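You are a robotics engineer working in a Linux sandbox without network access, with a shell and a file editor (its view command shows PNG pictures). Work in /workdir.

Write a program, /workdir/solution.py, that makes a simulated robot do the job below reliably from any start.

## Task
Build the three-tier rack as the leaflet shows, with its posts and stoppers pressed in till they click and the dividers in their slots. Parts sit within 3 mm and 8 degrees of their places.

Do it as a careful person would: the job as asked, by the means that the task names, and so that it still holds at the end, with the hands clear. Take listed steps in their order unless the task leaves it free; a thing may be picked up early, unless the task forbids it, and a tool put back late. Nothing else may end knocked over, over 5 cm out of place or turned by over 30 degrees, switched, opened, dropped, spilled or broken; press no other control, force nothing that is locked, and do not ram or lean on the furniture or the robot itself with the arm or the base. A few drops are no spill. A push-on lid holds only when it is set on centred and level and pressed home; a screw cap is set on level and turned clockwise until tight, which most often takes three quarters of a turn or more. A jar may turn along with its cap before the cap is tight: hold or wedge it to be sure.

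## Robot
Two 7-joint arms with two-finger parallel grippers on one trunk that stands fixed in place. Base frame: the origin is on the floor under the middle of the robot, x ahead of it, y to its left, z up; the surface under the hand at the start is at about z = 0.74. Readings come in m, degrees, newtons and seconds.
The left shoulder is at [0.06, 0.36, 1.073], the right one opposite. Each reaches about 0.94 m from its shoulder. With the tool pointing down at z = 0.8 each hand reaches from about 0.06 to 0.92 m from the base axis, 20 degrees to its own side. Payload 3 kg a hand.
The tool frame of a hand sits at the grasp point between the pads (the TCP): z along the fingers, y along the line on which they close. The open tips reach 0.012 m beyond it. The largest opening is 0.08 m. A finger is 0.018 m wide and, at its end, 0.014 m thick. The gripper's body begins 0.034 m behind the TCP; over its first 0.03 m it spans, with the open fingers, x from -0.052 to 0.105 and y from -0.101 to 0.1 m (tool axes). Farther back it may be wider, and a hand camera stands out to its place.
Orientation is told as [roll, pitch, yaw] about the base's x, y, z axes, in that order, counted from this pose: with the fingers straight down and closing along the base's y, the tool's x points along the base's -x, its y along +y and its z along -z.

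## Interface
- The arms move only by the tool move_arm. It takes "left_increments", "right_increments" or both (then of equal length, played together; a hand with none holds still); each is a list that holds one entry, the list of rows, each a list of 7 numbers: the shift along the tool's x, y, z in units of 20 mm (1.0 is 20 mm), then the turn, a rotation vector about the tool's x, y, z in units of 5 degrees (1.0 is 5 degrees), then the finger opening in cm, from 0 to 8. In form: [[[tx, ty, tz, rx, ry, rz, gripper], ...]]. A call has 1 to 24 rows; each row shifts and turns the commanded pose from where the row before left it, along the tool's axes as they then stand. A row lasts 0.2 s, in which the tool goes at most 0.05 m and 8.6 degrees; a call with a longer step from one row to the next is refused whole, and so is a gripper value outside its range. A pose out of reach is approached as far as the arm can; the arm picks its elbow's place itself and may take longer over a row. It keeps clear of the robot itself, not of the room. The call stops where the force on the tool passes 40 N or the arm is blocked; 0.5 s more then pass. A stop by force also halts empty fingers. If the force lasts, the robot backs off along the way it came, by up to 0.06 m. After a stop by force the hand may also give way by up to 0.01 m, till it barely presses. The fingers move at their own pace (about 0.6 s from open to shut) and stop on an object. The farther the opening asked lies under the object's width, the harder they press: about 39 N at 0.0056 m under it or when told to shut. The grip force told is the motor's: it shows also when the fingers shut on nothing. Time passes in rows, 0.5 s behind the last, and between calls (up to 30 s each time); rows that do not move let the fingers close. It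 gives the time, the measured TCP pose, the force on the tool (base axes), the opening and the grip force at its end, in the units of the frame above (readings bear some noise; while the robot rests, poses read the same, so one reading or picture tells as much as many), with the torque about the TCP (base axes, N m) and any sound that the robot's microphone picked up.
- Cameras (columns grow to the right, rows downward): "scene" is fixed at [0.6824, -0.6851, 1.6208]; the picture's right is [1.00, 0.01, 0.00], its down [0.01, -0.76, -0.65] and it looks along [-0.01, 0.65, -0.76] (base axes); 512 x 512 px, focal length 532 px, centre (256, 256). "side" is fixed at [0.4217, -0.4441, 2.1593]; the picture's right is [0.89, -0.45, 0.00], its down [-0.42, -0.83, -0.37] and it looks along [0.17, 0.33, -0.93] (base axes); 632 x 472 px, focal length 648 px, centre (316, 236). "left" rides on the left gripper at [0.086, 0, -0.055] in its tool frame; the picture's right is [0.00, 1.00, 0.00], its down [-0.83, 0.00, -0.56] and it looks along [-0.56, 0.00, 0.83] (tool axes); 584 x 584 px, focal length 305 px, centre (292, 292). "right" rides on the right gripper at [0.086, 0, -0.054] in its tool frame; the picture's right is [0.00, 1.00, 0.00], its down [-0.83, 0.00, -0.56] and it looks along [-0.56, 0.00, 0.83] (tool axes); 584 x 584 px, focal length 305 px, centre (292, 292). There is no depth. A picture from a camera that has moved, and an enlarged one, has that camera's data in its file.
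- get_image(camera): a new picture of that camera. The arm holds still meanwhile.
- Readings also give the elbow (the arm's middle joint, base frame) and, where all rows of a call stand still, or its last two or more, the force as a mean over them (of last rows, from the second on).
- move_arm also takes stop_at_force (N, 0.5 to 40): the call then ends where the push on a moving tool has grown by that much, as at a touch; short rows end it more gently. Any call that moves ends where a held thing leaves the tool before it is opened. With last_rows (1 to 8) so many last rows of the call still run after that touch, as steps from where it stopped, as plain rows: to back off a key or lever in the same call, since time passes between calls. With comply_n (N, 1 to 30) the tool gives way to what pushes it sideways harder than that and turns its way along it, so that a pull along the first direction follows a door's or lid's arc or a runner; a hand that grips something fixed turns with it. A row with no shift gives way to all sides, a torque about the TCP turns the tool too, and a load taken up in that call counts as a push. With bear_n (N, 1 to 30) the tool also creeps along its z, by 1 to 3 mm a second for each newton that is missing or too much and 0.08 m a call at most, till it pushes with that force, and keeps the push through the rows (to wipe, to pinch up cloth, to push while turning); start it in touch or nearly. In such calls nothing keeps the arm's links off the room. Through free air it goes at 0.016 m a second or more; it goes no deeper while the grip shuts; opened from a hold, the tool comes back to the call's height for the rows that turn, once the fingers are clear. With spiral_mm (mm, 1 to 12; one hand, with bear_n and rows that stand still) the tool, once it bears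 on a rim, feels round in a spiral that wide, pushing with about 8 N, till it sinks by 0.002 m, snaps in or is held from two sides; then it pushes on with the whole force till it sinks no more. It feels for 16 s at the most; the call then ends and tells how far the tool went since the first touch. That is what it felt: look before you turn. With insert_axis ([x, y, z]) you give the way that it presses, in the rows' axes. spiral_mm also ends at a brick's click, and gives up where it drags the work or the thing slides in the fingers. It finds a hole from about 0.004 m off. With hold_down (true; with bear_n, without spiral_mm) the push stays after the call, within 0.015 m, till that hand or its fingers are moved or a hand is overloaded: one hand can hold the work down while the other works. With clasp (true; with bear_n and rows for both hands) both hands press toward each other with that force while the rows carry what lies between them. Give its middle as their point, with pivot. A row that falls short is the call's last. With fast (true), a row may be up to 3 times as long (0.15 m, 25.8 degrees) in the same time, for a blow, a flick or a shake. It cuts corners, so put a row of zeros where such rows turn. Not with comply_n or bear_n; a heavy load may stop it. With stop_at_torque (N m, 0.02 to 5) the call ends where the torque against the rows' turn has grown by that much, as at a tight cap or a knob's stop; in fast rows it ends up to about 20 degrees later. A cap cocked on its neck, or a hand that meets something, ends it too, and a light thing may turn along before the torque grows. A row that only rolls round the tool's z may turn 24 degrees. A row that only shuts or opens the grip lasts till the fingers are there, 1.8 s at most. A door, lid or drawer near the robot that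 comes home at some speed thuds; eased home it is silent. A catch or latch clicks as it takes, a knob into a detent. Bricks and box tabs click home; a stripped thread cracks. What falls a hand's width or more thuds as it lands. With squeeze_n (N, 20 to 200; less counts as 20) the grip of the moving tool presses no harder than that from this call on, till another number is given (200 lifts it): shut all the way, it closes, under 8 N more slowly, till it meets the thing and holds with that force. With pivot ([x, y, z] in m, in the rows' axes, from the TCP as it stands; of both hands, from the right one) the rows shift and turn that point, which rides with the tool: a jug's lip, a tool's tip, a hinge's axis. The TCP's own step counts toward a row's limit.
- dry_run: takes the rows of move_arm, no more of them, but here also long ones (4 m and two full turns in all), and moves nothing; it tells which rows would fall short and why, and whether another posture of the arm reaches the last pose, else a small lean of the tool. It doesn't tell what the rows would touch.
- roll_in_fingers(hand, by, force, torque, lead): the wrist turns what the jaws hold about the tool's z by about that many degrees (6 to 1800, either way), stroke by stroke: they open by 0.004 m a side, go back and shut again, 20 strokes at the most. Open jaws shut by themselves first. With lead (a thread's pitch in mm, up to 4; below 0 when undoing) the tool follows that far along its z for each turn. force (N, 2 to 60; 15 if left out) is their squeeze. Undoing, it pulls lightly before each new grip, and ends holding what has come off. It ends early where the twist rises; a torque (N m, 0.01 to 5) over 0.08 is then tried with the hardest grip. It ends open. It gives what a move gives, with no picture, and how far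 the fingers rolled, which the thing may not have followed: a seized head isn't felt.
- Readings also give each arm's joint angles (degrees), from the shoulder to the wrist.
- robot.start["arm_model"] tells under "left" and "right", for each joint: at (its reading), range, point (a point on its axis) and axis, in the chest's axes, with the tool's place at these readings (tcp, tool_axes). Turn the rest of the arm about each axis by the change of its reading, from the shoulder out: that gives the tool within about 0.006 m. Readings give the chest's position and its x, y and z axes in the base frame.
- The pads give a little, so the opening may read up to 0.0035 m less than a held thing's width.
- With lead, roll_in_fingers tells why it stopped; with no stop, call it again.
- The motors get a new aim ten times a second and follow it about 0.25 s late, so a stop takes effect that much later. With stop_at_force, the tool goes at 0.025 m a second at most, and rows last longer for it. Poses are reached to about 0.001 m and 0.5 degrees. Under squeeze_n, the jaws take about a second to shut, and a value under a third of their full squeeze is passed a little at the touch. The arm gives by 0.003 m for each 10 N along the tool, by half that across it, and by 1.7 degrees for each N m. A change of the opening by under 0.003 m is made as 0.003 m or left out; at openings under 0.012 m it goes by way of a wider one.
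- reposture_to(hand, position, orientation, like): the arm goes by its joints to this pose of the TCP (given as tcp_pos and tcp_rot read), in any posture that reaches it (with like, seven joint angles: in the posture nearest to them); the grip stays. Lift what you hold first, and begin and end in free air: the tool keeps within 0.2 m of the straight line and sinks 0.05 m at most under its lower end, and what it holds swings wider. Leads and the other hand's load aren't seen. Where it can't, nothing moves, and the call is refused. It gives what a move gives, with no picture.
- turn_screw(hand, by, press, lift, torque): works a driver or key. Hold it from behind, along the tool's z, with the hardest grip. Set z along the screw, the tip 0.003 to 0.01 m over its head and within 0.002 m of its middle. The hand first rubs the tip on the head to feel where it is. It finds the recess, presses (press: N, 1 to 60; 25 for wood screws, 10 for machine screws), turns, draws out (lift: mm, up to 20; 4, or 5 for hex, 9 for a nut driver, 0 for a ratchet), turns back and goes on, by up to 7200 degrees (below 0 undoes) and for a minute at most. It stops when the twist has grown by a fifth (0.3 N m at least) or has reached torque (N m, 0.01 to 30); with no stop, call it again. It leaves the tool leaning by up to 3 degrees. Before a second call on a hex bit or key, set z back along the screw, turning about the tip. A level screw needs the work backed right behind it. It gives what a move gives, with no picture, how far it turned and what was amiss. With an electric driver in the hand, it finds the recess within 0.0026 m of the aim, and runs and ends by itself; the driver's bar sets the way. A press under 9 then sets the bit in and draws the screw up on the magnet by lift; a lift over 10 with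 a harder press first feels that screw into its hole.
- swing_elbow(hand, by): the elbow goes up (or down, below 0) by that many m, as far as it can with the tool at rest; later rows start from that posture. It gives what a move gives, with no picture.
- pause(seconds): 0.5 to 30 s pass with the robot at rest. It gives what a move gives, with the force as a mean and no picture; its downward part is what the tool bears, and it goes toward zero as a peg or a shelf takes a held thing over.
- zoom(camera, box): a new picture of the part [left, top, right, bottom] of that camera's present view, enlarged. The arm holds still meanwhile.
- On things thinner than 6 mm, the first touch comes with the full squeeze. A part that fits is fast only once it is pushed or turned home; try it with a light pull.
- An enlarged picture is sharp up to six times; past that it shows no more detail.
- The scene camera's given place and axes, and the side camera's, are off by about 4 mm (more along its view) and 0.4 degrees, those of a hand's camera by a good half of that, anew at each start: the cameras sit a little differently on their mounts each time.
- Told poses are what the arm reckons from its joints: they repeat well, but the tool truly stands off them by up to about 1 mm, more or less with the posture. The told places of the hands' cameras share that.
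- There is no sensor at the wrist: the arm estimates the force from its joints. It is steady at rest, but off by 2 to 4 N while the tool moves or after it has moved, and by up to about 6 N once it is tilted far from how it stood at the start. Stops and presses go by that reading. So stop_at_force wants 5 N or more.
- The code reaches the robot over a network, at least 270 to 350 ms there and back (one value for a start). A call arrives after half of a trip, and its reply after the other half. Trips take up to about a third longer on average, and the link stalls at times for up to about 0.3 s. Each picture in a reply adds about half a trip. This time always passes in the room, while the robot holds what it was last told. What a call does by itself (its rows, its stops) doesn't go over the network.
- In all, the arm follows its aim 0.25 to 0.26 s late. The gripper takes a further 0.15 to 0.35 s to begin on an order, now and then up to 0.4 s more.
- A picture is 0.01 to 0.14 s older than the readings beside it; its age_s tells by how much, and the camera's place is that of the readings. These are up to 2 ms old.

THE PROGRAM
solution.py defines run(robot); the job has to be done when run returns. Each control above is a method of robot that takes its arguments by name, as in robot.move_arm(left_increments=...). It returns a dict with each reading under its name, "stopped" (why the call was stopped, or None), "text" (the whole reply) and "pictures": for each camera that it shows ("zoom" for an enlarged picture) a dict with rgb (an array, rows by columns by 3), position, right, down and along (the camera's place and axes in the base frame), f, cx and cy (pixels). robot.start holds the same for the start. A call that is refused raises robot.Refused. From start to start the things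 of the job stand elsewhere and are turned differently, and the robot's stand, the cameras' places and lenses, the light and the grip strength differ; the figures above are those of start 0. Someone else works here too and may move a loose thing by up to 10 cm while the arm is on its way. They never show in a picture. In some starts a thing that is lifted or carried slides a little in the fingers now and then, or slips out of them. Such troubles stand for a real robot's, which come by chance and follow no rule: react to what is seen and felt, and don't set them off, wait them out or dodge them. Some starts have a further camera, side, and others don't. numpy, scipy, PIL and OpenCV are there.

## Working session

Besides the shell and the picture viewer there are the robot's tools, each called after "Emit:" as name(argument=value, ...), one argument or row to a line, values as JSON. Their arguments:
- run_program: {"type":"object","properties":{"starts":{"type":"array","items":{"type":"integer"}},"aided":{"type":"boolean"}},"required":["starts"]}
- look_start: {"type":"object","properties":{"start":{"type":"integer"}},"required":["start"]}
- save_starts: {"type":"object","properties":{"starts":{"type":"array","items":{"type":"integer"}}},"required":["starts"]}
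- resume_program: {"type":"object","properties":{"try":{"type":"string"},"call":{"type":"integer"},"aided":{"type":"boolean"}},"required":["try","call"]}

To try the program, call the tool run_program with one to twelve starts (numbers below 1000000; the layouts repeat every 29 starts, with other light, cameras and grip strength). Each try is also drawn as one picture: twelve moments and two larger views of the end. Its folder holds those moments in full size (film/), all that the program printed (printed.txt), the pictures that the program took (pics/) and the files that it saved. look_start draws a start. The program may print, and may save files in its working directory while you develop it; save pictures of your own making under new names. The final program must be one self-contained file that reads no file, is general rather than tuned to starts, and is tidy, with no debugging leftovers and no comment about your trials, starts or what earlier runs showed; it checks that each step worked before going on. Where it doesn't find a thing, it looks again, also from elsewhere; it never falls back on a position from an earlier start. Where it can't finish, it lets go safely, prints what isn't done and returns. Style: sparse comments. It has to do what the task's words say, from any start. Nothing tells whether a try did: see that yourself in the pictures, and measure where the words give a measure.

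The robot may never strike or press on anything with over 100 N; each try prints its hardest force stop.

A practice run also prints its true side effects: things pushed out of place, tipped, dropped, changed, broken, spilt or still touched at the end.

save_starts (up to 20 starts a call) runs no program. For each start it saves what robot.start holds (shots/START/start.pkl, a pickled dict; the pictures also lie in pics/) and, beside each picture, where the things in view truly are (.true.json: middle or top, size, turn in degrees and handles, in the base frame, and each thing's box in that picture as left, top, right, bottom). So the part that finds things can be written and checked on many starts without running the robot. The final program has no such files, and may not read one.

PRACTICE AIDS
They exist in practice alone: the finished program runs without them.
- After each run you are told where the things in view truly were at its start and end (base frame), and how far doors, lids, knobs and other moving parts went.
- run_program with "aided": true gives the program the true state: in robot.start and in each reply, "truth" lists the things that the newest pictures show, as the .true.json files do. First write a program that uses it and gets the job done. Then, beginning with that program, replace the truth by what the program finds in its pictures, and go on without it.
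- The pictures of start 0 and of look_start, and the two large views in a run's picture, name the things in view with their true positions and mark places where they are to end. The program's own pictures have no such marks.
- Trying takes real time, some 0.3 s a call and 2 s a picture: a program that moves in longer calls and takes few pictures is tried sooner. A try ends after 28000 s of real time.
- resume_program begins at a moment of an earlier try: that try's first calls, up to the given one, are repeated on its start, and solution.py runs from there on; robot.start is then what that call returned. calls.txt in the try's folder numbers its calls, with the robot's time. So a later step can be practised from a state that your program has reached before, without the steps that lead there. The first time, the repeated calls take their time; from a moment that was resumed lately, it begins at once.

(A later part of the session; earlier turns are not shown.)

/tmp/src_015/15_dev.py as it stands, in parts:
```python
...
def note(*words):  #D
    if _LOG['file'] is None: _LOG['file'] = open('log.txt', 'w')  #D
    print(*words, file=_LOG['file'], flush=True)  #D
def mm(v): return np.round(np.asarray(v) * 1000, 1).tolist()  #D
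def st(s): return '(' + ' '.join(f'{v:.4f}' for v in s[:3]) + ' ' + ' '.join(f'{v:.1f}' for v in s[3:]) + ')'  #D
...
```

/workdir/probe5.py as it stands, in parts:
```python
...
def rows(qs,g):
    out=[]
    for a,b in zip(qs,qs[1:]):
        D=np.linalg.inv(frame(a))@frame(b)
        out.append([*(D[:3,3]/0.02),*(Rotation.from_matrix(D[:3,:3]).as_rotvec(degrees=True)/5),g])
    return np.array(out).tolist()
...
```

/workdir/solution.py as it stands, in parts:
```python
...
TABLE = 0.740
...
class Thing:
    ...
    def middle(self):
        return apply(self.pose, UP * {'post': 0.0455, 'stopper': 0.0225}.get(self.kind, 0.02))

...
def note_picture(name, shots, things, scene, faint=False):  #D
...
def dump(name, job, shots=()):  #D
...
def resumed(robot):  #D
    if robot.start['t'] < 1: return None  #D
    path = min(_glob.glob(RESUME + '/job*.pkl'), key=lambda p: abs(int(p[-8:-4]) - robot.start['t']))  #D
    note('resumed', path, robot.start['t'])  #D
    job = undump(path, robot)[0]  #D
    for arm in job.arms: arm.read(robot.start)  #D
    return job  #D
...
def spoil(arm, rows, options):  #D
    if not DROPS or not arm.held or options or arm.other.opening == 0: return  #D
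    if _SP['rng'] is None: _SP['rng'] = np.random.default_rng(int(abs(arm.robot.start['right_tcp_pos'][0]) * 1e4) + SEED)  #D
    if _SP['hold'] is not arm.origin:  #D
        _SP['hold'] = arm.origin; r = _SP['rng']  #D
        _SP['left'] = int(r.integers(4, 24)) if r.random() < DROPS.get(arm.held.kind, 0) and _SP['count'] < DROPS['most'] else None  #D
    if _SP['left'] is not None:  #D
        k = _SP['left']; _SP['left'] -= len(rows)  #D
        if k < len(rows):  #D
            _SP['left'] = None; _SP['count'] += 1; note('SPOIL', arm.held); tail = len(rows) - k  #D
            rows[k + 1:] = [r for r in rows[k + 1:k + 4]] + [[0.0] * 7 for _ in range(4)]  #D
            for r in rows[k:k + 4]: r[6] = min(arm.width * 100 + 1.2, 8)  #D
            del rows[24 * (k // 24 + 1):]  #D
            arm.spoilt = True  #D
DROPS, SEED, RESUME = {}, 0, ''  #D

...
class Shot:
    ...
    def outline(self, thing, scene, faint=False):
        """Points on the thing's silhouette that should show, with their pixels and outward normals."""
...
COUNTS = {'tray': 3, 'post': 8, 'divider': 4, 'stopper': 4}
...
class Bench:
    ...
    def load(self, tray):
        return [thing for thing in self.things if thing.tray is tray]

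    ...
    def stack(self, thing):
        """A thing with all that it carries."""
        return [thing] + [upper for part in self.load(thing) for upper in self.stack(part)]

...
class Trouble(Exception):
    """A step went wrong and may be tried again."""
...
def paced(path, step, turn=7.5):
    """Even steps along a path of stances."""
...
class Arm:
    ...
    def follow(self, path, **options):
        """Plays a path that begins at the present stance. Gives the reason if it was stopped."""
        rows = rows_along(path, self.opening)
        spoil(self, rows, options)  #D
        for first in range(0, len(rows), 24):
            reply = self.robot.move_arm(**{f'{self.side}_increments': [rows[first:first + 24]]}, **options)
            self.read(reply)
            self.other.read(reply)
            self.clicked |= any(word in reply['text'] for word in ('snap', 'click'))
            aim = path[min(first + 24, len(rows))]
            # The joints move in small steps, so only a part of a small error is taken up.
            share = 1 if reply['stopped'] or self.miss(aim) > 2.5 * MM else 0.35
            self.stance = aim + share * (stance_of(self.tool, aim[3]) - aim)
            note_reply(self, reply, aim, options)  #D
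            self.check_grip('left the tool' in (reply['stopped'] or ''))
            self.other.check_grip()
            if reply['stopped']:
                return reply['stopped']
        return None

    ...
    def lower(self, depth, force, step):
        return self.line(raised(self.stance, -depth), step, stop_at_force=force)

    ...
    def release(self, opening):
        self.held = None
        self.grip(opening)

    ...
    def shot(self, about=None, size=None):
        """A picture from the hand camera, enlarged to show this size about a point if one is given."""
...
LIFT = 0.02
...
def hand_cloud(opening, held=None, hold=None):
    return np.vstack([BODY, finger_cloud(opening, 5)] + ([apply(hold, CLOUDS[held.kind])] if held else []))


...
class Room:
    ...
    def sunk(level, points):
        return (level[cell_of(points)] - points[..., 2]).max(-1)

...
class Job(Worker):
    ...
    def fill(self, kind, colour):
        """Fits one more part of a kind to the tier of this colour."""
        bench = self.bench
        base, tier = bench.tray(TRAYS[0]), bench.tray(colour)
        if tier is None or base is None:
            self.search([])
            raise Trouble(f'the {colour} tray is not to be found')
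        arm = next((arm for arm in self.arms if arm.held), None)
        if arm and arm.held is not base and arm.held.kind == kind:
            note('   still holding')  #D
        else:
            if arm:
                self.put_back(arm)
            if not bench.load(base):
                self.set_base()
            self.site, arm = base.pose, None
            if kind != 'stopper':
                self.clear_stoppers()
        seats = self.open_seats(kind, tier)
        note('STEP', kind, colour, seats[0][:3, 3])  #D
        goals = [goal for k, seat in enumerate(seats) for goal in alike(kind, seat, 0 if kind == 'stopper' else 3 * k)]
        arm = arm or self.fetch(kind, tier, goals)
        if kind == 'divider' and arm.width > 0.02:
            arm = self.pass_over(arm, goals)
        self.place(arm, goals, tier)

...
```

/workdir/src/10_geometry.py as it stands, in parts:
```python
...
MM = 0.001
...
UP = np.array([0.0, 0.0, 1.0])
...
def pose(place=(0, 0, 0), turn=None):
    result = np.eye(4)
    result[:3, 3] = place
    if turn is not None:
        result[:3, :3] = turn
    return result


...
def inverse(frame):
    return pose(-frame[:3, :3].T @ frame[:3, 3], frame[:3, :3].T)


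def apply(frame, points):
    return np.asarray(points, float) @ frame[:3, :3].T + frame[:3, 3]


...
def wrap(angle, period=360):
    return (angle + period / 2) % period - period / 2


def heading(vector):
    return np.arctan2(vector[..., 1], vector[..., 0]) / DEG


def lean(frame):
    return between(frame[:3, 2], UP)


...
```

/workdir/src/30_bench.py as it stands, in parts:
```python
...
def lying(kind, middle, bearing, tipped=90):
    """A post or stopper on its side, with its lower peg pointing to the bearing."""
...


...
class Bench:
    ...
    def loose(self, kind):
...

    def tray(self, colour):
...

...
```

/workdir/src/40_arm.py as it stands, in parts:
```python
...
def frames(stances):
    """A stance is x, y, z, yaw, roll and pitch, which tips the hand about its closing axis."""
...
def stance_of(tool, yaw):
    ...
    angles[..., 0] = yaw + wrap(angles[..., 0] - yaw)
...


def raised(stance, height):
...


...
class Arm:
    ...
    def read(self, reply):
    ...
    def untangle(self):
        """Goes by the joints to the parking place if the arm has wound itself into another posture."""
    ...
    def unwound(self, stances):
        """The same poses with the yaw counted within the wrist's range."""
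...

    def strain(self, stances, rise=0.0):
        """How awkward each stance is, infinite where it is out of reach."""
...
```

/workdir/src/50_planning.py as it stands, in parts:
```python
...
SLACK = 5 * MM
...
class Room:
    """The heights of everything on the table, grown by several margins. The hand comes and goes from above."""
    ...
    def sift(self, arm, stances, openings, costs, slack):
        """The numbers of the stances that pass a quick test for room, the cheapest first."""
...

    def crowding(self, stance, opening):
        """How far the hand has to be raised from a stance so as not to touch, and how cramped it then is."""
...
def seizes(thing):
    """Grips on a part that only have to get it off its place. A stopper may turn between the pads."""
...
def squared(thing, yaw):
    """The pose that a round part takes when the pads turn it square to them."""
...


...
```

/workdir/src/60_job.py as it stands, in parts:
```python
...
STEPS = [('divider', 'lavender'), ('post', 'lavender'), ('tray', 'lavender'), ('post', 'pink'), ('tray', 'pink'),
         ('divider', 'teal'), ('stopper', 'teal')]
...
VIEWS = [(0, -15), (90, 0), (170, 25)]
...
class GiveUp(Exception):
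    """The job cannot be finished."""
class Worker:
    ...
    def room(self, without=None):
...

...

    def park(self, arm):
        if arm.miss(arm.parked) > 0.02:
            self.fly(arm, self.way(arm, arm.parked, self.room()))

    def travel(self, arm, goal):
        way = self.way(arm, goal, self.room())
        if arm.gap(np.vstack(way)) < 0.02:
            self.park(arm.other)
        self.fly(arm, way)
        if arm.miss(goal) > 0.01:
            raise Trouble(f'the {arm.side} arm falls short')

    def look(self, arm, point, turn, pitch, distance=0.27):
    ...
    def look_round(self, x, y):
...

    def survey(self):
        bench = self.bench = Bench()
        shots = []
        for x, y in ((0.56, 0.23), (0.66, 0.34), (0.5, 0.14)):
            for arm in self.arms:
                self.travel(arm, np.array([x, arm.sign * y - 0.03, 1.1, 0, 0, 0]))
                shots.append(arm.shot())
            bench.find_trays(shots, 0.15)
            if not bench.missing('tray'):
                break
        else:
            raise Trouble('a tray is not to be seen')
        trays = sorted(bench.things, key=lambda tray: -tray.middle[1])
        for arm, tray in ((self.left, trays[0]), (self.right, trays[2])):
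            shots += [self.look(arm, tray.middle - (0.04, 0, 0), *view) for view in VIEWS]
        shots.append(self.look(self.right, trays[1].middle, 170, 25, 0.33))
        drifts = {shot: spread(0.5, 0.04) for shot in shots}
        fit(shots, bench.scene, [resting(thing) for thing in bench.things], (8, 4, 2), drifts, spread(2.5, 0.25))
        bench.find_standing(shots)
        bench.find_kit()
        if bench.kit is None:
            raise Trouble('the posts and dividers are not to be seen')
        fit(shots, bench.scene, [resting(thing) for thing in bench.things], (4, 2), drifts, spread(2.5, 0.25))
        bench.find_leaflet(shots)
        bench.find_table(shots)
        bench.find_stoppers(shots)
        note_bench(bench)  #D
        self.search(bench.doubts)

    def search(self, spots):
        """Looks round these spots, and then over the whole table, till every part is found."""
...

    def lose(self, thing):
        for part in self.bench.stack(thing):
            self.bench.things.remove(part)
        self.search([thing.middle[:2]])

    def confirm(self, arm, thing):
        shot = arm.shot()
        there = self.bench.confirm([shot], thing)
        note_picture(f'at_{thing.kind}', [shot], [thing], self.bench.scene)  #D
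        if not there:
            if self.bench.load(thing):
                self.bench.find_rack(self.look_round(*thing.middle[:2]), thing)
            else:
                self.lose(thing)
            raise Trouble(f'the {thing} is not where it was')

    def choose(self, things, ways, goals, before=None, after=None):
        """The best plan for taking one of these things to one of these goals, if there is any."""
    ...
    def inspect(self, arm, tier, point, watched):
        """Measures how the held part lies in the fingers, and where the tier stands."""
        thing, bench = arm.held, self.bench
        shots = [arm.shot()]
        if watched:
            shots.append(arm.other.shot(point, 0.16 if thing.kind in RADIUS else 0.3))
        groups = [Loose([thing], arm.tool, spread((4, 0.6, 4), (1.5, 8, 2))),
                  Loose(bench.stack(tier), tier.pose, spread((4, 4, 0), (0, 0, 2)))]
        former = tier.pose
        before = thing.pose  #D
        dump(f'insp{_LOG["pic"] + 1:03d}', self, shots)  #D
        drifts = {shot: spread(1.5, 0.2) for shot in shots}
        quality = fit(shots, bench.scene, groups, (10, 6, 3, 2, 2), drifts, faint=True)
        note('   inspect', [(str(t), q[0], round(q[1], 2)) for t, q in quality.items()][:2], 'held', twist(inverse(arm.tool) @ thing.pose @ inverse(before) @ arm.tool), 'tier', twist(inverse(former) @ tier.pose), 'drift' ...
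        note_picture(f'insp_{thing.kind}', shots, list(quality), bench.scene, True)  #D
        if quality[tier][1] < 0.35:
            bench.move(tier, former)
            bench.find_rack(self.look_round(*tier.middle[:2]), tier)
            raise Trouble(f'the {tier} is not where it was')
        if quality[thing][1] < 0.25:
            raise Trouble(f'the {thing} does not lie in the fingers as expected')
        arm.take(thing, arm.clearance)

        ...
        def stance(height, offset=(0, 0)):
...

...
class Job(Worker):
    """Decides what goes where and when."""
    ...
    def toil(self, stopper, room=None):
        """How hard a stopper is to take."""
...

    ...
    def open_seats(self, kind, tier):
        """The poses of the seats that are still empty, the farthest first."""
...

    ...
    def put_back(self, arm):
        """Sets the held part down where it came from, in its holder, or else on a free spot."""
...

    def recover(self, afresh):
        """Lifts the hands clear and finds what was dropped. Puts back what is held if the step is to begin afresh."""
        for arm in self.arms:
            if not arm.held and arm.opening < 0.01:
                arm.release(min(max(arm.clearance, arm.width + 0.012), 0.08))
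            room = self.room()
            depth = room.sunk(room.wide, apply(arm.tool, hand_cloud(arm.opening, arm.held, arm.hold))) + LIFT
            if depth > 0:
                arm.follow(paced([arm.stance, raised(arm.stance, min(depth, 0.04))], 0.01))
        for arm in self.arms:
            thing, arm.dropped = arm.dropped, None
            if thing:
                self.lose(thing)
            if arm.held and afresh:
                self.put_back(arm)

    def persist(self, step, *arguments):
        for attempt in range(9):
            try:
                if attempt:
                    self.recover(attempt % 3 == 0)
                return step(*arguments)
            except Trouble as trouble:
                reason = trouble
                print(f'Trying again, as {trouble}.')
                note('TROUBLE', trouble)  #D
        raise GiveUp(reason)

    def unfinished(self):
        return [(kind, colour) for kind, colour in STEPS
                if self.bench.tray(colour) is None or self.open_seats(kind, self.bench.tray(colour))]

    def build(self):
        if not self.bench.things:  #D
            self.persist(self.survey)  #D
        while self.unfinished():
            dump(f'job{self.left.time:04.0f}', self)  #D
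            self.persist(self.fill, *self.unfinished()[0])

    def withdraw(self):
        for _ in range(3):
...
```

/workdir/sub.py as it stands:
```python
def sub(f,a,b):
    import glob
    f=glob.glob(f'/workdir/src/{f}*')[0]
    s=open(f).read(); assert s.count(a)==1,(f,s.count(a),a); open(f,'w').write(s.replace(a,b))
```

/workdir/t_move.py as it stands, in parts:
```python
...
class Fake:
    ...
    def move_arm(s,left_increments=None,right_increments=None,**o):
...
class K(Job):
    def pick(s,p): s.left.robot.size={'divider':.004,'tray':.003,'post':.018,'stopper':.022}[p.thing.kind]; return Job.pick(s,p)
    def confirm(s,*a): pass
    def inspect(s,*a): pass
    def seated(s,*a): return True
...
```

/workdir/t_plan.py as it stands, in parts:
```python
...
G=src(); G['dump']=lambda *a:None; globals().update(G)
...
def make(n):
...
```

```bash
cd /workdir; ls /tmp/bash_jobs.1000/7b26aa7b4ac4; ps aux | grep t_plan | grep -v grep | wc -l; cat /tmp/m1.txt /tmp/m2.txt | grep -v "Warn\|reply =" | sed 's/ \. / /g; s/ \. / /g; s/ \. / /g' | cut -c1-220
```

```text
pid
rc
stderr
stdout
waiter
0
0 81s pR5.8(-22,-22) pL5.4(-12,-12) pL4.8(-12,-12) pL4.0(0,0) pR6.9(-30,-30) pL5.5(-22,-22) pL4.4(-12,-12) pL4.2(0,-0) s*L3.3(0,1) sL1.6(45,-45) s*R3.1(0,-1) sR1.8(45,-45) s*L4.2(-12,-12) sL2.2(30,-60) s*R3.2(0,8) sR2.1(
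1 84s s*R1.7(-22,-23) t*R0.6(-12,-12) pR3.2(-30,-30) pL6.8(-30,-30) pR4.2(-12,-12) pL4.3(0,-0) pR6.7(-30,-30) pL6.1(38,38) pL5.4(-22,-22) pL4.3(0,-0) dR2.8(22,22) sR2.2(-30,60) s*R1.3(38,38) sR1.7(38,-52) s*R4.4(12,7) sR
2 62s s*L1.5(-22,-5) s*R2.1(-12,-12) s*L3.7(-22,-22) s*L3.1(-22,-21) t*L1.3(-12,-12) pR6.0(-22,-22) pL4.7(-12,-12) pL4.4(0,0) pL4.0(0,-0) pL6.5(-38,-38) pL5.0(-22,-22) pL4.6(-12,-12) pL4.0(0,0) sL2.1(38,-52) sL2.5(-22,68
3 63s pR5.6(-12,-12) pR6.5(-30,-30) pR5.4(0,-0) pL4.1(0,-0) pR5.6(-12,-12) pR6.4(-30,-30) pR5.1(0,-0) pL4.2(0,-0) s*R1.5(0,-2) sR2.0(-22,68) s*R3.4(0,-1) sR1.8(45,-45) s*L4.0(-30,-30) sR2.0(45,-45) s*L3.4(30,29) sL2.4(30
4 47s t*L3.1(-38,-38) s*R13.3(-30,-31) t*R0.3(0,-0) pR5.6(-12,-12) pL5.2(-12,-12) pL5.1(-12,-12) pL4.0(0,0) pR5.7(-12,-12) pL5.2(-12,-12) pL5.0(-12,-12) pL4.2(0,-0) sR2.5(30,-60) s*L2.3(12,12) sL2.1(30,-60) s*R4.7(-12,-1
5 36s s*R2.0(22,22) s*R1.8(0,-1) pR5.5(12,12) pL5.0(-12,-12) pL5.3(-12,-12) pL4.2(0,0) pR5.6(-12,-12) pL5.5(-22,-22) pL5.1(-22,-22) pL4.4(0,0) sR1.8(45,-45) sR2.0(30,-60) s*L2.8(38,37) sL2.2(30,-60) s*L4.1(0,-1) sR2.0(45
6 33s s*L7.0(30,30) t*R0.2(-12,-12) pR5.5(0,-0) pL4.9(-12,-12) pL4.9(-12,-12) pL4.0(0,-0) pR5.7(-12,-12) pL5.2(-12,-12) pL4.8(-12,-12) pL4.4(0,0) sL2.6(38,-52) sR4.2(0,93) s*L3.3(22,22) sL1.9(45,-45) s*L5.1(-12,-12) sR2.
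7 37s s*L2.8(22,22) pR5.5(-12,-12) pL5.6(-12,-12) pL5.0(-12,-12) pL4.1(0,-0) pR5.7(-12,-12) pL5.6(-30,-30) pL5.0(-22,-22) pL4.2(0,-0) sR1.9(38,-52) sL3.5(30,-64) s*R3.2(38,38) sR2.0(30,-60) s*L2.1(-12,-12) sL2.3(30,-60)
8 38s s*L2.3(12,12) s*R2.5(-22,-21) s*L2.7(-22,-22) t*R0.2(-12,-12) pR5.3(0,-0) pL4.5(0,0) pL4.2(0,-0) pL4.0(0,0) pL6.1(-30,-30) pL4.7(-12,-12) pL4.4(0,0) pL4.4(0,0) sR2.1(-22,68) sR2.5(45,-45) sR2.8(22,-68) s*R2.8(22,22
9 41s s*R1.4(12,13) pR6.5(-30,-30) pL5.8(22,22) pL4.0(0,-0) pL4.2(0,-0) pR6.5(-30,-30) pL5.6(22,22) pL4.1(0,-0) pL4.4(0,-0) sR2.0(45,-45) s*L2.1(0,0) sL1.7(45,-45) s*L1.8(-12,-9) sL2.2(30,-60) s*L3.4(0,-0) sR3.1(30,-60)
10 35s s*R2.9(22,19) s*R1.6(22,22) s*R1.2(12,12) t*R0.1(-0,-0) pR5.6(-12,-12) pL4.9(-12,-12) pL4.7(0,0) pL4.0(0,0) pR6.5(-22,-22) pL4.8(-12,-12) pL4.7(-12,-12) pL4.2(0,0) sR1.9(30,-60) sR2.8(45,-45) sR3.9(0,90) s*R2.0(22
11 48s s*R2.6(0,-1) s*R4.2(-12,-12) pR5.9(-22,-22) pL6.5(30,30) pR5.6(-12,-12) pL4.0(0,-0) pR6.0(-22,-22) pL6.0(38,38) pL5.6(-30,-30) pL4.1(0,-0) sR1.8(30,-60) sR1.8(45,-45) s*R1.3(-12,-12) sR2.3(22,-68) s*R4.5(30,29) sL
12 37s pR6.5(-30,-30) pL5.5(-12,-12) pL5.4(-12,-12) pL4.4(0,-0) pR6.3(-30,-30) pL5.5(-22,-22) pL5.2(-22,-22) pL4.4(0,-0) sR2.1(30,-60) s*L3.0(30,31) sL1.7(45,-45) s*L1.7(22,22) sL2.0(45,-45) s*L3.4(0,1) sR2.4(30,-60)
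13 31s s*R1.7(0,0) t*R0.1(0,0) pR5.1(0,-0) pR5.4(0,-0) pL5.3(-12,-12) pL4.1(0,-0) pR5.5(0,-0) pL5.4(30,30) pL5.4(-12,-12) pL4.4(0,0) sR1.4(30,-45) sR1.9(-22,68) sR3.1(-22,68) s*R1.8(0,-1) sL2.1(38,-52)
14 38s pR6.2(-22,-22) pL5.5(-12,-12) pL5.0(-12,-12) pL4.0(0,-0) pR6.3(-22,-22) pL5.5(-30,-30) pL5.0(-22,-22) pL4.2(0,-0) sR2.9(-12,73) sR3.0(0,-89) s*L3.7(0,0) sR2.5(30,-60) s*L2.5(-22,-22) s*R1.2(12,12) sL2.3(30,-60)
15 75s s*R7.5(22,23) s*R4.9(12,25) pR5.4(0,-0) pL6.0(22,22) pL5.2(-12,-12) pL4.0(0,-0) pR5.7(-12,-12) pL5.6(-30,-30) pL5.0(-22,-22) pL4.4(0,-0) sR1.7(45,-45) sR3.1(30,-60) s*R1.9(22,24) sR2.1(38,-52) s*R0.9(0,-0) sR3.2(3
16 64s s*L9.9(-22,-22) s*R5.9(-22,-23) pR5.7(-12,-12) pL5.3(22,22) pL5.0(-12,-12) pL4.0(0,0) pR5.9(-12,-12) pL5.5(-12,-12) pL5.0(-22,-22) pL4.4(0,0) sR1.6(38,-52) sL2.1(38,-52) sL3.7(45,-59) s*L3.4(0,-0) sR2.3(30,-60)
17 73s s*R9.0(30,29) s*L13.4(22,22) pR4.3(-12,-12) pL4.6(0,0) pL4.5(0,-0) pL4.0(0,-0) pR5.6(-12,-12) pL4.7(-12,-12) pL4.6(-12,-12) pL4.4(0,0) sR1.6(45,-45) s*R1.7(12,12) sR2.0(30,-60) s*R3.2(-22,-22) sL2.4(-30,60) s*R2.4
18 57s s*R2.0(22,23) t*R1.0(-0,0) pR5.7(-12,-12) pL6.0(22,22) pL5.5(-12,-12) pL4.0(0,0) pR6.5(-22,-22) pL5.8(-30,-30) pL5.2(-30,-30) pL4.4(0,-0) sR1.6(45,-45) s*R1.8(12,14) sR1.9(45,-45) s*L3.2(22,22) sL2.3(30,-60) s*L10
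19 47s pL6.0(22,22) pR5.6(-12,-12) pL4.4(0,-0) pL4.0(0,0) pL5.8(-30,-30) pL5.0(-22,-22) pL4.0(0,0) pL4.4(0,-0) sR2.9(0,-90) s*L2.9(0,-1) sL1.6(45,-45) s*R3.1(0,1) sR2.0(45,-45) s*R5.0(-22,-22) sL2.2(30,-60)
20 33s s*L2.6(-22,-21) pR7.9(-38,-38) pL5.9(-22,-22) pL4.7(-12,-12) pL4.1(0,-0) tL2.6(22,22) pL7.6(-45,-45) pL5.3(-30,-30) pL4.7(-12,-12) pL4.0(0,-0) dR4.0(30,30) sL0.6(0,-0) sR2.5(30,-60) s*L1.5(-12,-13) sL2.7(45,-45) s
21 35s s*R3.9(38,38) s*L3.9(30,30) s*L2.8(38,38) t*R2.7(0,0) pR6.5(-30,-30) pL6.2(-30,-30) pL5.7(-22,-22) pL4.4(0,-0) pR7.7(-30,-30) pL6.1(-30,-30) pL5.1(-30,-30) pL4.5(0,0) dR2.7(22,22) sR2.6(-22,68) sR3.1(0,-90) sR3.9(
Trying again, as no stopper can be brought to its place.
22 75s s*R7.3(22,38) pR5.3(0,0) pR5.4(0,0) pR6.2(-22,-22) pL4.1(0,-0) pR5.6(0,0) pR5.2(0,-0) pR6.0(-22,-22) pL4.4(0,-0) sR0.4(0,0) sR2.2(38,-52) sL3.8(38,-67) FAIL
23 27s s*R0.7(12,12) pR5.7(-12,-12) pL5.1(-12,-12) pL4.8(-12,-12) pL4.4(0,-0) pR5.8(-12,-12) pL5.5(-22,-22) pL5.0(-22,-22) pL4.0(0,-0) sR1.8(30,-60) sR2.6(-12,80) sR3.1(0,-90) s*R2.8(-22,-21) sL2.1(30,-60)
24 32s pR5.6(-12,-12) pL5.1(-12,-12) pL5.1(-12,-12) pL4.0(0,-0) pR5.7(-12,-12) pL5.4(-22,-22) pL5.0(-12,-12) pL4.4(0,0) sL3.4(-30,60) s*L1.5(-12,-12) sL2.2(30,-60) s*L3.9(-12,-12) sL2.1(45,-45) s*L5.2(22,21) sR2.2(45,-45
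25 31s s*R10.1(0,1) pR5.6(-12,-12) pL5.2(-12,-12) pL4.9(-12,-12) pL4.4(0,-0) pR5.7(-12,-12) pL5.2(-12,-12) pL4.9(-12,-12) pL4.2(0,0) sR1.6(38,-52) sL2.9(38,-53) s*L3.5(0,0) sL2.2(30,-60) s*L3.9(45,45) sR3.3(0,90)
26 30s t*R0.5(12,12) pR5.6(-12,-12) pL4.1(0,-0) pL4.1(0,-0) pL4.0(0,-0) pL5.7(-22,-22) pL4.2(0,0) pL4.0(0,0) pL4.0(0,0) sL1.8(-22,-22) sR2.3(-30,-30) s*L2.1(0,-0) sL2.0(22,-68) s*L3.6(38,38) sL2.0(-22,68)
27 44s s*R1.3(-12,-12) t*L1.3(0,0) pR6.1(-22,-22) pL5.1(-12,-12) pL4.7(-12,-12) pL4.2(0,0) pL6.5(-30,-30) pL5.0(-22,-22) pL4.6(-12,-12) pL4.0(0,0) sR1.8(38,-52) s*R2.0(22,22) sR2.0(45,-45) s*L3.1(0,-1) sL2.1(30,-60) s*R2
28 35s s*R1.8(-12,-12) t*L1.4(-12,-12) pL8.1(-45,-45) pL5.8(-22,-22) pL4.5(0,0) pL4.4(0,0) pL6.5(-38,-38) pL5.2(-30,-30) pL4.6(-12,-12) pL4.4(0,0) dR4.7(30,30) sR2.0(38,-52) sL4.2(0,90) s*R2.5(30,30) sR2.6(30,-60) s*L5.2
```

```bash
cd /workdir && grep -c FAIL /tmp/m1.txt /tmp/m2.txt; cat > /tmp/d22.py <<'E'
import sys; sys.argv[1:]=[]
sys.path.insert(0,'/workdir')
exec(open('/workdir/t_plan.py').read().split("if __name__")[0])
j=make(22)
for t in j.bench.loose('stopper'): print(t.middle,round(lean(t.pose)),j.toil(t),[round(np.linalg.norm(t.middle-a.shoulder),3) for a in j.arms], apply(inverse(j.bench.leaflet.pose),t.middle))
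try: j.build()
except GiveUp: pass
for t in j.bench.loose('stopper'):
    print('left',t.middle,j.toil(t),j.toil(t,Room(j.bench,[t])), j.bench.tray('teal').middle)
G['_LOG']['file'].flush(); print([l for l in open('log.txt') if l.startswith(('site','relay','make'))])
E
python3 /tmp/d22.py
```

```text
/tmp/m1.txt:0
/tmp/m2.txt:1
[ 0.5901 -0.1213  0.773 ] 0 0.00014611239738645415 [np.float64(0.776), np.float64(0.654)] [-0.3471 -0.03    0.0296]
[ 0.5431 -0.1117  0.7513] 105 1.6291486739951426 [np.float64(0.748), np.float64(0.631)] [-0.3946 -0.0227  0.0079]
[ 0.9234 -0.2002  0.7522] 72 7.584131121049685 [np.float64(1.078), np.float64(0.935)] [-0.0103 -0.0926  0.0086]
[ 0.8879 -0.1425  0.752 ] 74 4.798717092294275 [np.float64(1.02), np.float64(0.914)] [-0.0486 -0.0368  0.0084]
Trying again, as no stopper can be brought to its place.
left [ 0.9234 -0.2002  0.7522] inf 5.370386523995778 [ 0.745  -0.1501  0.979 ]
['site 0.47 [] 0.47 [ 0.7451 -0.1502]\n', 'relay stopper 168 [1.2, 1.2, 1.2, 1.3, 1.4, 1.4, 1.5, 1.5] None\n', 'relay stopper 168 [1.2, 1.2, 1.2, 1.3, 1.4, 1.4, 1.5, 1.5] 7.3\n', 'relay stopper 168 [1.2, 1.2, 1.2, 1.3, 1.4, 1.4, 1.5, 1.6] None\n', 'relay stopper 168 [1.2, 1.2, 1.2, 1.3, 1.4, 1.4, 1.5, 1.6] None\n', 'relay stopper 168 [1.2, 1.2, 1.2, 1.3, 1.4, 1.4, 1.5, 1.6] None\n', 'relay stopper 168 [1.2, 1.2, 1.2, 1.3, 1.4, 1.4, 1.5, 1.6] None\n', 'relay stopper 168 [1.2, 1.2, 1.2, 1.3, 1.4, 1.4, 1.5, 1.6] None\n', 'relay stopper 168 [1.2, 1.2, 1.2, 1.3, 1.4, 1.4, 1.5, 1.6] None\n', 'relay stopper 168 [1.2, 1.3, 1.3, 1.4, 1.5, 1.5, 1.5, 1.6] None\n']
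```

```bash
cd /workdir && cat > /tmp/d22.py <<'E'
import sys; sys.argv[1:]=[]
sys.path.insert(0,'/workdir')
exec(open('/workdir/t_plan.py').read().split("if __name__")[0])
j=make(22); t=j.bench.loose('stopper')[2]; room=j.room(); arm=j.right
picks, openings, costs = (np.array(values) for values in zip(*seizes(t)))
picks=arm.unwound(picks); costs=costs+arm.strain(picks,.05)
spots=j.spots(t,room); goals=[(lying('stopper',s,b).pose,0) for s in spots for b in range(-20,340,30)]
for k in room.sift(arm,picks,openings,costs,SLACK):
    rise,c=room.crowding(picks[k],openings[k])
    if rise<SLACK:
        pick=raised(picks[k],rise)
        turns = abs(wrap(pick[3] - heading(t.pose[:3, 2]), 180)) < 50
        hold = inverse(frames(pick)[0]) @ (squared(t, pick[3]) if turns else t.pose)
        S=arm.unwound(stance_of(np.array([g for g,_ in goals])@inverse(hold),0.)); ok=np.isfinite(arm.strain(S,.06))
        r=[room.crowding(s,openings[k])[0] for s in S[ok]]
        print(st(pick),round(openings[k],3),round(costs[k]+c,1),mm(rise),ok.sum(),st(S[0]),mm(min(r)) if r else None)
E
python3 /tmp/d22.py
```

```text
(0.9186 -0.2048 0.7570 182.4 0.0 30.0) 0.045 7.6 0 128 (0.5885 -0.2037 0.7830 -78.8 15.6 20.8) 3.0
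(0.9186 -0.2048 0.7570 182.4 0.0 30.0) 0.039 10.1 0 128 (0.5885 -0.2037 0.7830 -78.8 15.6 20.8) 3.0
```

```bash
cd /workdir && python3 - <<'E'
from sub import sub
sub('60','''        plan = self.choose(things, seizes, goals) if goals else None
        note('relay\'''','''        goals += [(pose(4 * MM * UP) @ goal, cost + 3) for goal, cost in goals]
        plan = self.choose(things, seizes, goals) if goals else None
        note('relay\'''')
E
(python3 t_plan.py 22 30 31 32 33 34 35 > /tmp/m1.txt 2>&1 & python3 t_plan.py 51 57 59 50 36 37 38 > /tmp/m2.txt 2>&1; wait); cat /tmp/m1.txt /tmp/m2.txt | grep -v "Warn\|reply =" | sed 's/ p[LR][^ ]*//g; s/ \. / /g; s/ \. / /g; s/([^)]*)//g' | cut -c1-220
```

```text
22 43s s*R16.3 s*R7.3 . sR0.4 sR2.2 sL2.6 sL4.0
30 68s s*R2.4 t*R0.5 tL2.7 sR2.6 s*L1.9 sL1.6 s*L3.5 sL3.0 s*R2.0 sR2.5
31 41s s*R2.5 s*R0.7 t*L1.2 . dR3.0 sL1.5 sR1.9 sL2.8 s*R3.5 sR2.0
32 49s s*L3.2 . sL2.2 sR2.3 sL2.8 s*R4.7 sL2.5
33 36s s*R6.0 . sR1.9 sR3.2 s*L1.7 sL1.6 sR3.9
34 44s s*L9.8 . sL1.8 sR2.2 s*L3.3 sL2.2 s*L2.5 sR2.0
35 31s t*R0.2 s*R4.1 . sL2.2 sL2.3 sL2.3 s*L3.4 sR2.5
51 66s s*R1.0 s*L2.2 s*R5.4 . sR2.3 sR2.3 sR2.7 s*L3.5 sL2.4
57 46s s*R1.7 s*L3.2 s*R1.7 t*L1.4 . dR4.7 sR1.6 sR2.6 sR2.8 s*L2.5 sL2.7
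59 58s s*R3.5 t*R0.4 s*L2.7 . sR2.0 sR2.7 s*R1.8 sR2.1 s*L6.2 sL2.7
50 36s s*L2.7 t*R2.7 . dR2.7 sL1.8 sR2.3 sR3.6 s*R11.1 sL2.9
36 54s s*R3.7 s*R5.1 . sR1.8 sR2.1 s*L2.5 sL2.0 s*L1.0 sL2.2
37 40s s*L2.8 t*R0.2 . sR2.0 sL2.3 s*L1.7 sL1.7 s*L2.3 sR2.7
38 28s s*R2.5 t*L0.6 . sL1.9 sL2.3 sR2.8 s*L1.8 sL1.8
```

```bash
cd /workdir && cat > build.sh <<'E'
#!/bin/sh
# build.sh [final]
cd /workdir
if [ "$1" = final ]; then cat src/*.py | grep -v '  #D$' | sed 's/^\( *\)#F /\1/' > solution.py; else cat src/*.py > solution.py; fi
python3 -c "import ast;ast.parse(open('solution.py').read())" && wc -l solution.py
E
python3 - <<'E'
from sub import sub
s=open('src/60_job.py').read()
a=s.index("    def recover(self, afresh):")
s=s[:a]+'''    def recover(self, afresh):
        """Lifts the hands clear and finds what was dropped. Afresh, it also empties them and checks the table."""
        for arm in self.arms:
            if not arm.held and arm.opening < 0.01:
                arm.release(min(max(arm.clearance, arm.width + 0.012), 0.08))
            room = self.room()
            depth = room.sunk(room.wide, apply(arm.tool, hand_cloud(arm.opening, arm.held, arm.hold))) + LIFT
            if depth > 0:
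                arm.follow(paced([arm.stance, raised(arm.stance, min(depth, 0.04))], 0.01))
        for arm in self.arms:
            thing, arm.dropped = arm.dropped, None
            if thing:
                self.lose(thing)
            if arm.held and afresh:
                self.put_back(arm)
        if afresh and self.bench.kit:
            self.review()

    def persist(self, step, *arguments):
        for attempt in range(9):
            try:
                if attempt:
                    self.recover(attempt % 3 == 0)
                return step(*arguments)
            except Trouble as trouble:
                reason = trouble
                print(f'Trying again, as {trouble}.')
                note('TROUBLE', trouble)  #D
        raise GiveUp(reason)

    def unfinished(self):
        return [(kind, colour) for kind, colour in STEPS
                if self.bench.tray(colour) is None or self.open_seats(kind, self.bench.tray(colour))]

    def build(self):
        self.persist(self.survey)
        for _ in range(40):
            if not self.unfinished():
                return
            dump(f'job{self.left.time:04.0f}', self)  #D
            self.persist(self.fill, *self.unfinished()[0])
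        raise GiveUp('the parts do not stay in place')

    def withdraw(self):
        """Sets down whatever is still held, and takes the hands away."""
        for arm, attempt in itertools.product(self.arms, range(3)):
            try:
                if arm.held and attempt < 2:
                    self.put_back(arm)
                elif arm.held:
                    arm.lower(arm.stance[2] - TABLE, 7, 0.005)
                if arm.opening < 0.01:
                    arm.release(min(arm.width + 0.012, 0.08))
                self.park(arm)
            except Trouble as trouble:
                print(f'While clearing up, {trouble}.')


def run(robot):
    #F job = Job(robot)
    job = resumed(robot) or Job(robot)  #D
    try:
        job.build()
        print('The rack is built.')
    except GiveUp as reason:
        missing = ', '.join(f'a {kind} on the {colour} tray' for kind, colour in job.unfinished())
        print(f'The rack is not finished, as {reason}. Still missing: {missing}.')
        note('GIVEUP', reason)  #D
    job.withdraw()
'''
open('src/60_job.py','w').write(s)
sub('60','''    def survey(self):
''','''    def survey(self):
        if RESUME and self.bench.things: return  #D
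''')
sub('60','''    def lose(self, thing):''','''    def review(self):
        """Checks from above that the loose things are where they were, and looks for those that are not."""
        bench, spots = self.bench, []
        shots = [self.look(self.left if y > 0 else self.right, apply(bench.kit.pose, (0.1, y, 0)), *view, 0.33)
                 for y in (0.25, -0.25, -0.01) for view in VIEWS[:2]]
        note_picture('review', shots[::2], bench.things, bench.scene)  #D
        for thing in [thing for kind in COUNTS for thing in bench.loose(kind)]:
            shown = sum(len(shot.outline(thing, bench.scene)[0]) for shot in shots)
            if shown > 30 and not bench.confirm(shots, thing):
                spots.append(thing.middle[:2])
                if bench.load(thing):
                    self.find_rack(thing)
                else:
                    bench.things.remove(thing)
        self.search(spots)

    def find_rack(self, tier):
        tier = max((part for part in self.bench.stack(tier) if part.kind == 'tray'), key=lambda part: part.pose[2, 3])
        self.bench.find_rack(self.look_round(*tier.middle[:2]), tier)

    def lose(self, thing):''')
sub('60','''                self.bench.find_rack(self.look_round(*thing.middle[:2]), thing)
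            else:''','''                self.find_rack(thing)
            else:''')
sub('60','''            bench.find_rack(self.look_round(*tier.middle[:2]), tier)
            raise''','''            self.find_rack(tier)
            raise''')
sub('60','''    def park(self, arm):
''','''    def park(self, arm):
        arm.untangle()
''')
sub('60','''    def travel(self, arm, goal):
''','''    def travel(self, arm, goal):
        arm.untangle()
''')
sub('40','''            reply = self.robot.move_arm(**{f'{self.side}_increments': [rows[first:first + 24]]}, **options)
''','''            try:
                reply = self.robot.move_arm(**{f'{self.side}_increments': [rows[first:first + 24]]}, **options)
            except self.robot.Refused as refusal:
                raise Trouble(f'a move was refused: {refusal}') from None
''')
sub('15',"            arm.spoilt = True  #D\n","")
E
./build.sh final && python3 -m pyflakes solution.py; ./build.sh; python3 t_move.py 13 2>&1 | tail -3
```

```text
2076 solution.py
    blind = shot.cover(shot.hands + [(thing.pose, thing.solids) for thing in hidden], 3)
            ^^^^^^^^^^
AttributeError: 'NoneType' object has no attribute 'cover'Traceback (most recent call last):
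  File "<string>", line 1, in <module>
    import ast;ast.parse(open('solution.py').read())
               ~~~~~~~~~^^^^^^^^^^^^^^^^^^^^^^^^^^^^
    return compile(source, filename, mode, flags,
                   _feature_version=feature_version, optimize=optimize)
  File "<unknown>", line 1876
    else:
    ^^^^
IndentationError: expected an indented block after 'if' statement on line 1875
```

```bash
cd /workdir && python3 - <<'E'
from sub import sub
sub('60','''        if arm and arm.held is not base and arm.held.kind == kind:
            note('   still holding')  #D
        else:
            if arm:''','''        if not arm or arm.held is base or arm.held.kind != kind:
            if arm:''')
s=open('t_move.py').read().replace("    def confirm(s,*a): pass","    def confirm(s,*a): pass\n    def survey(s): pass"); open('t_move.py','w').write(s)
E
./build.sh final && python3 -m pyflakes solution.py; ./build.sh; python3 t_move.py 13 2>&1 | tail -3
```

```text
1964 solution.py
2074 solution.py
13 64s sim 831 calls 323 rep 50 q3,q5,q6,q4,q7 [ 52.  72.  15. 154. 145.] close (np.float64(0.088), 746, 'right', 0)
python3.13: No module named pyflakes
```

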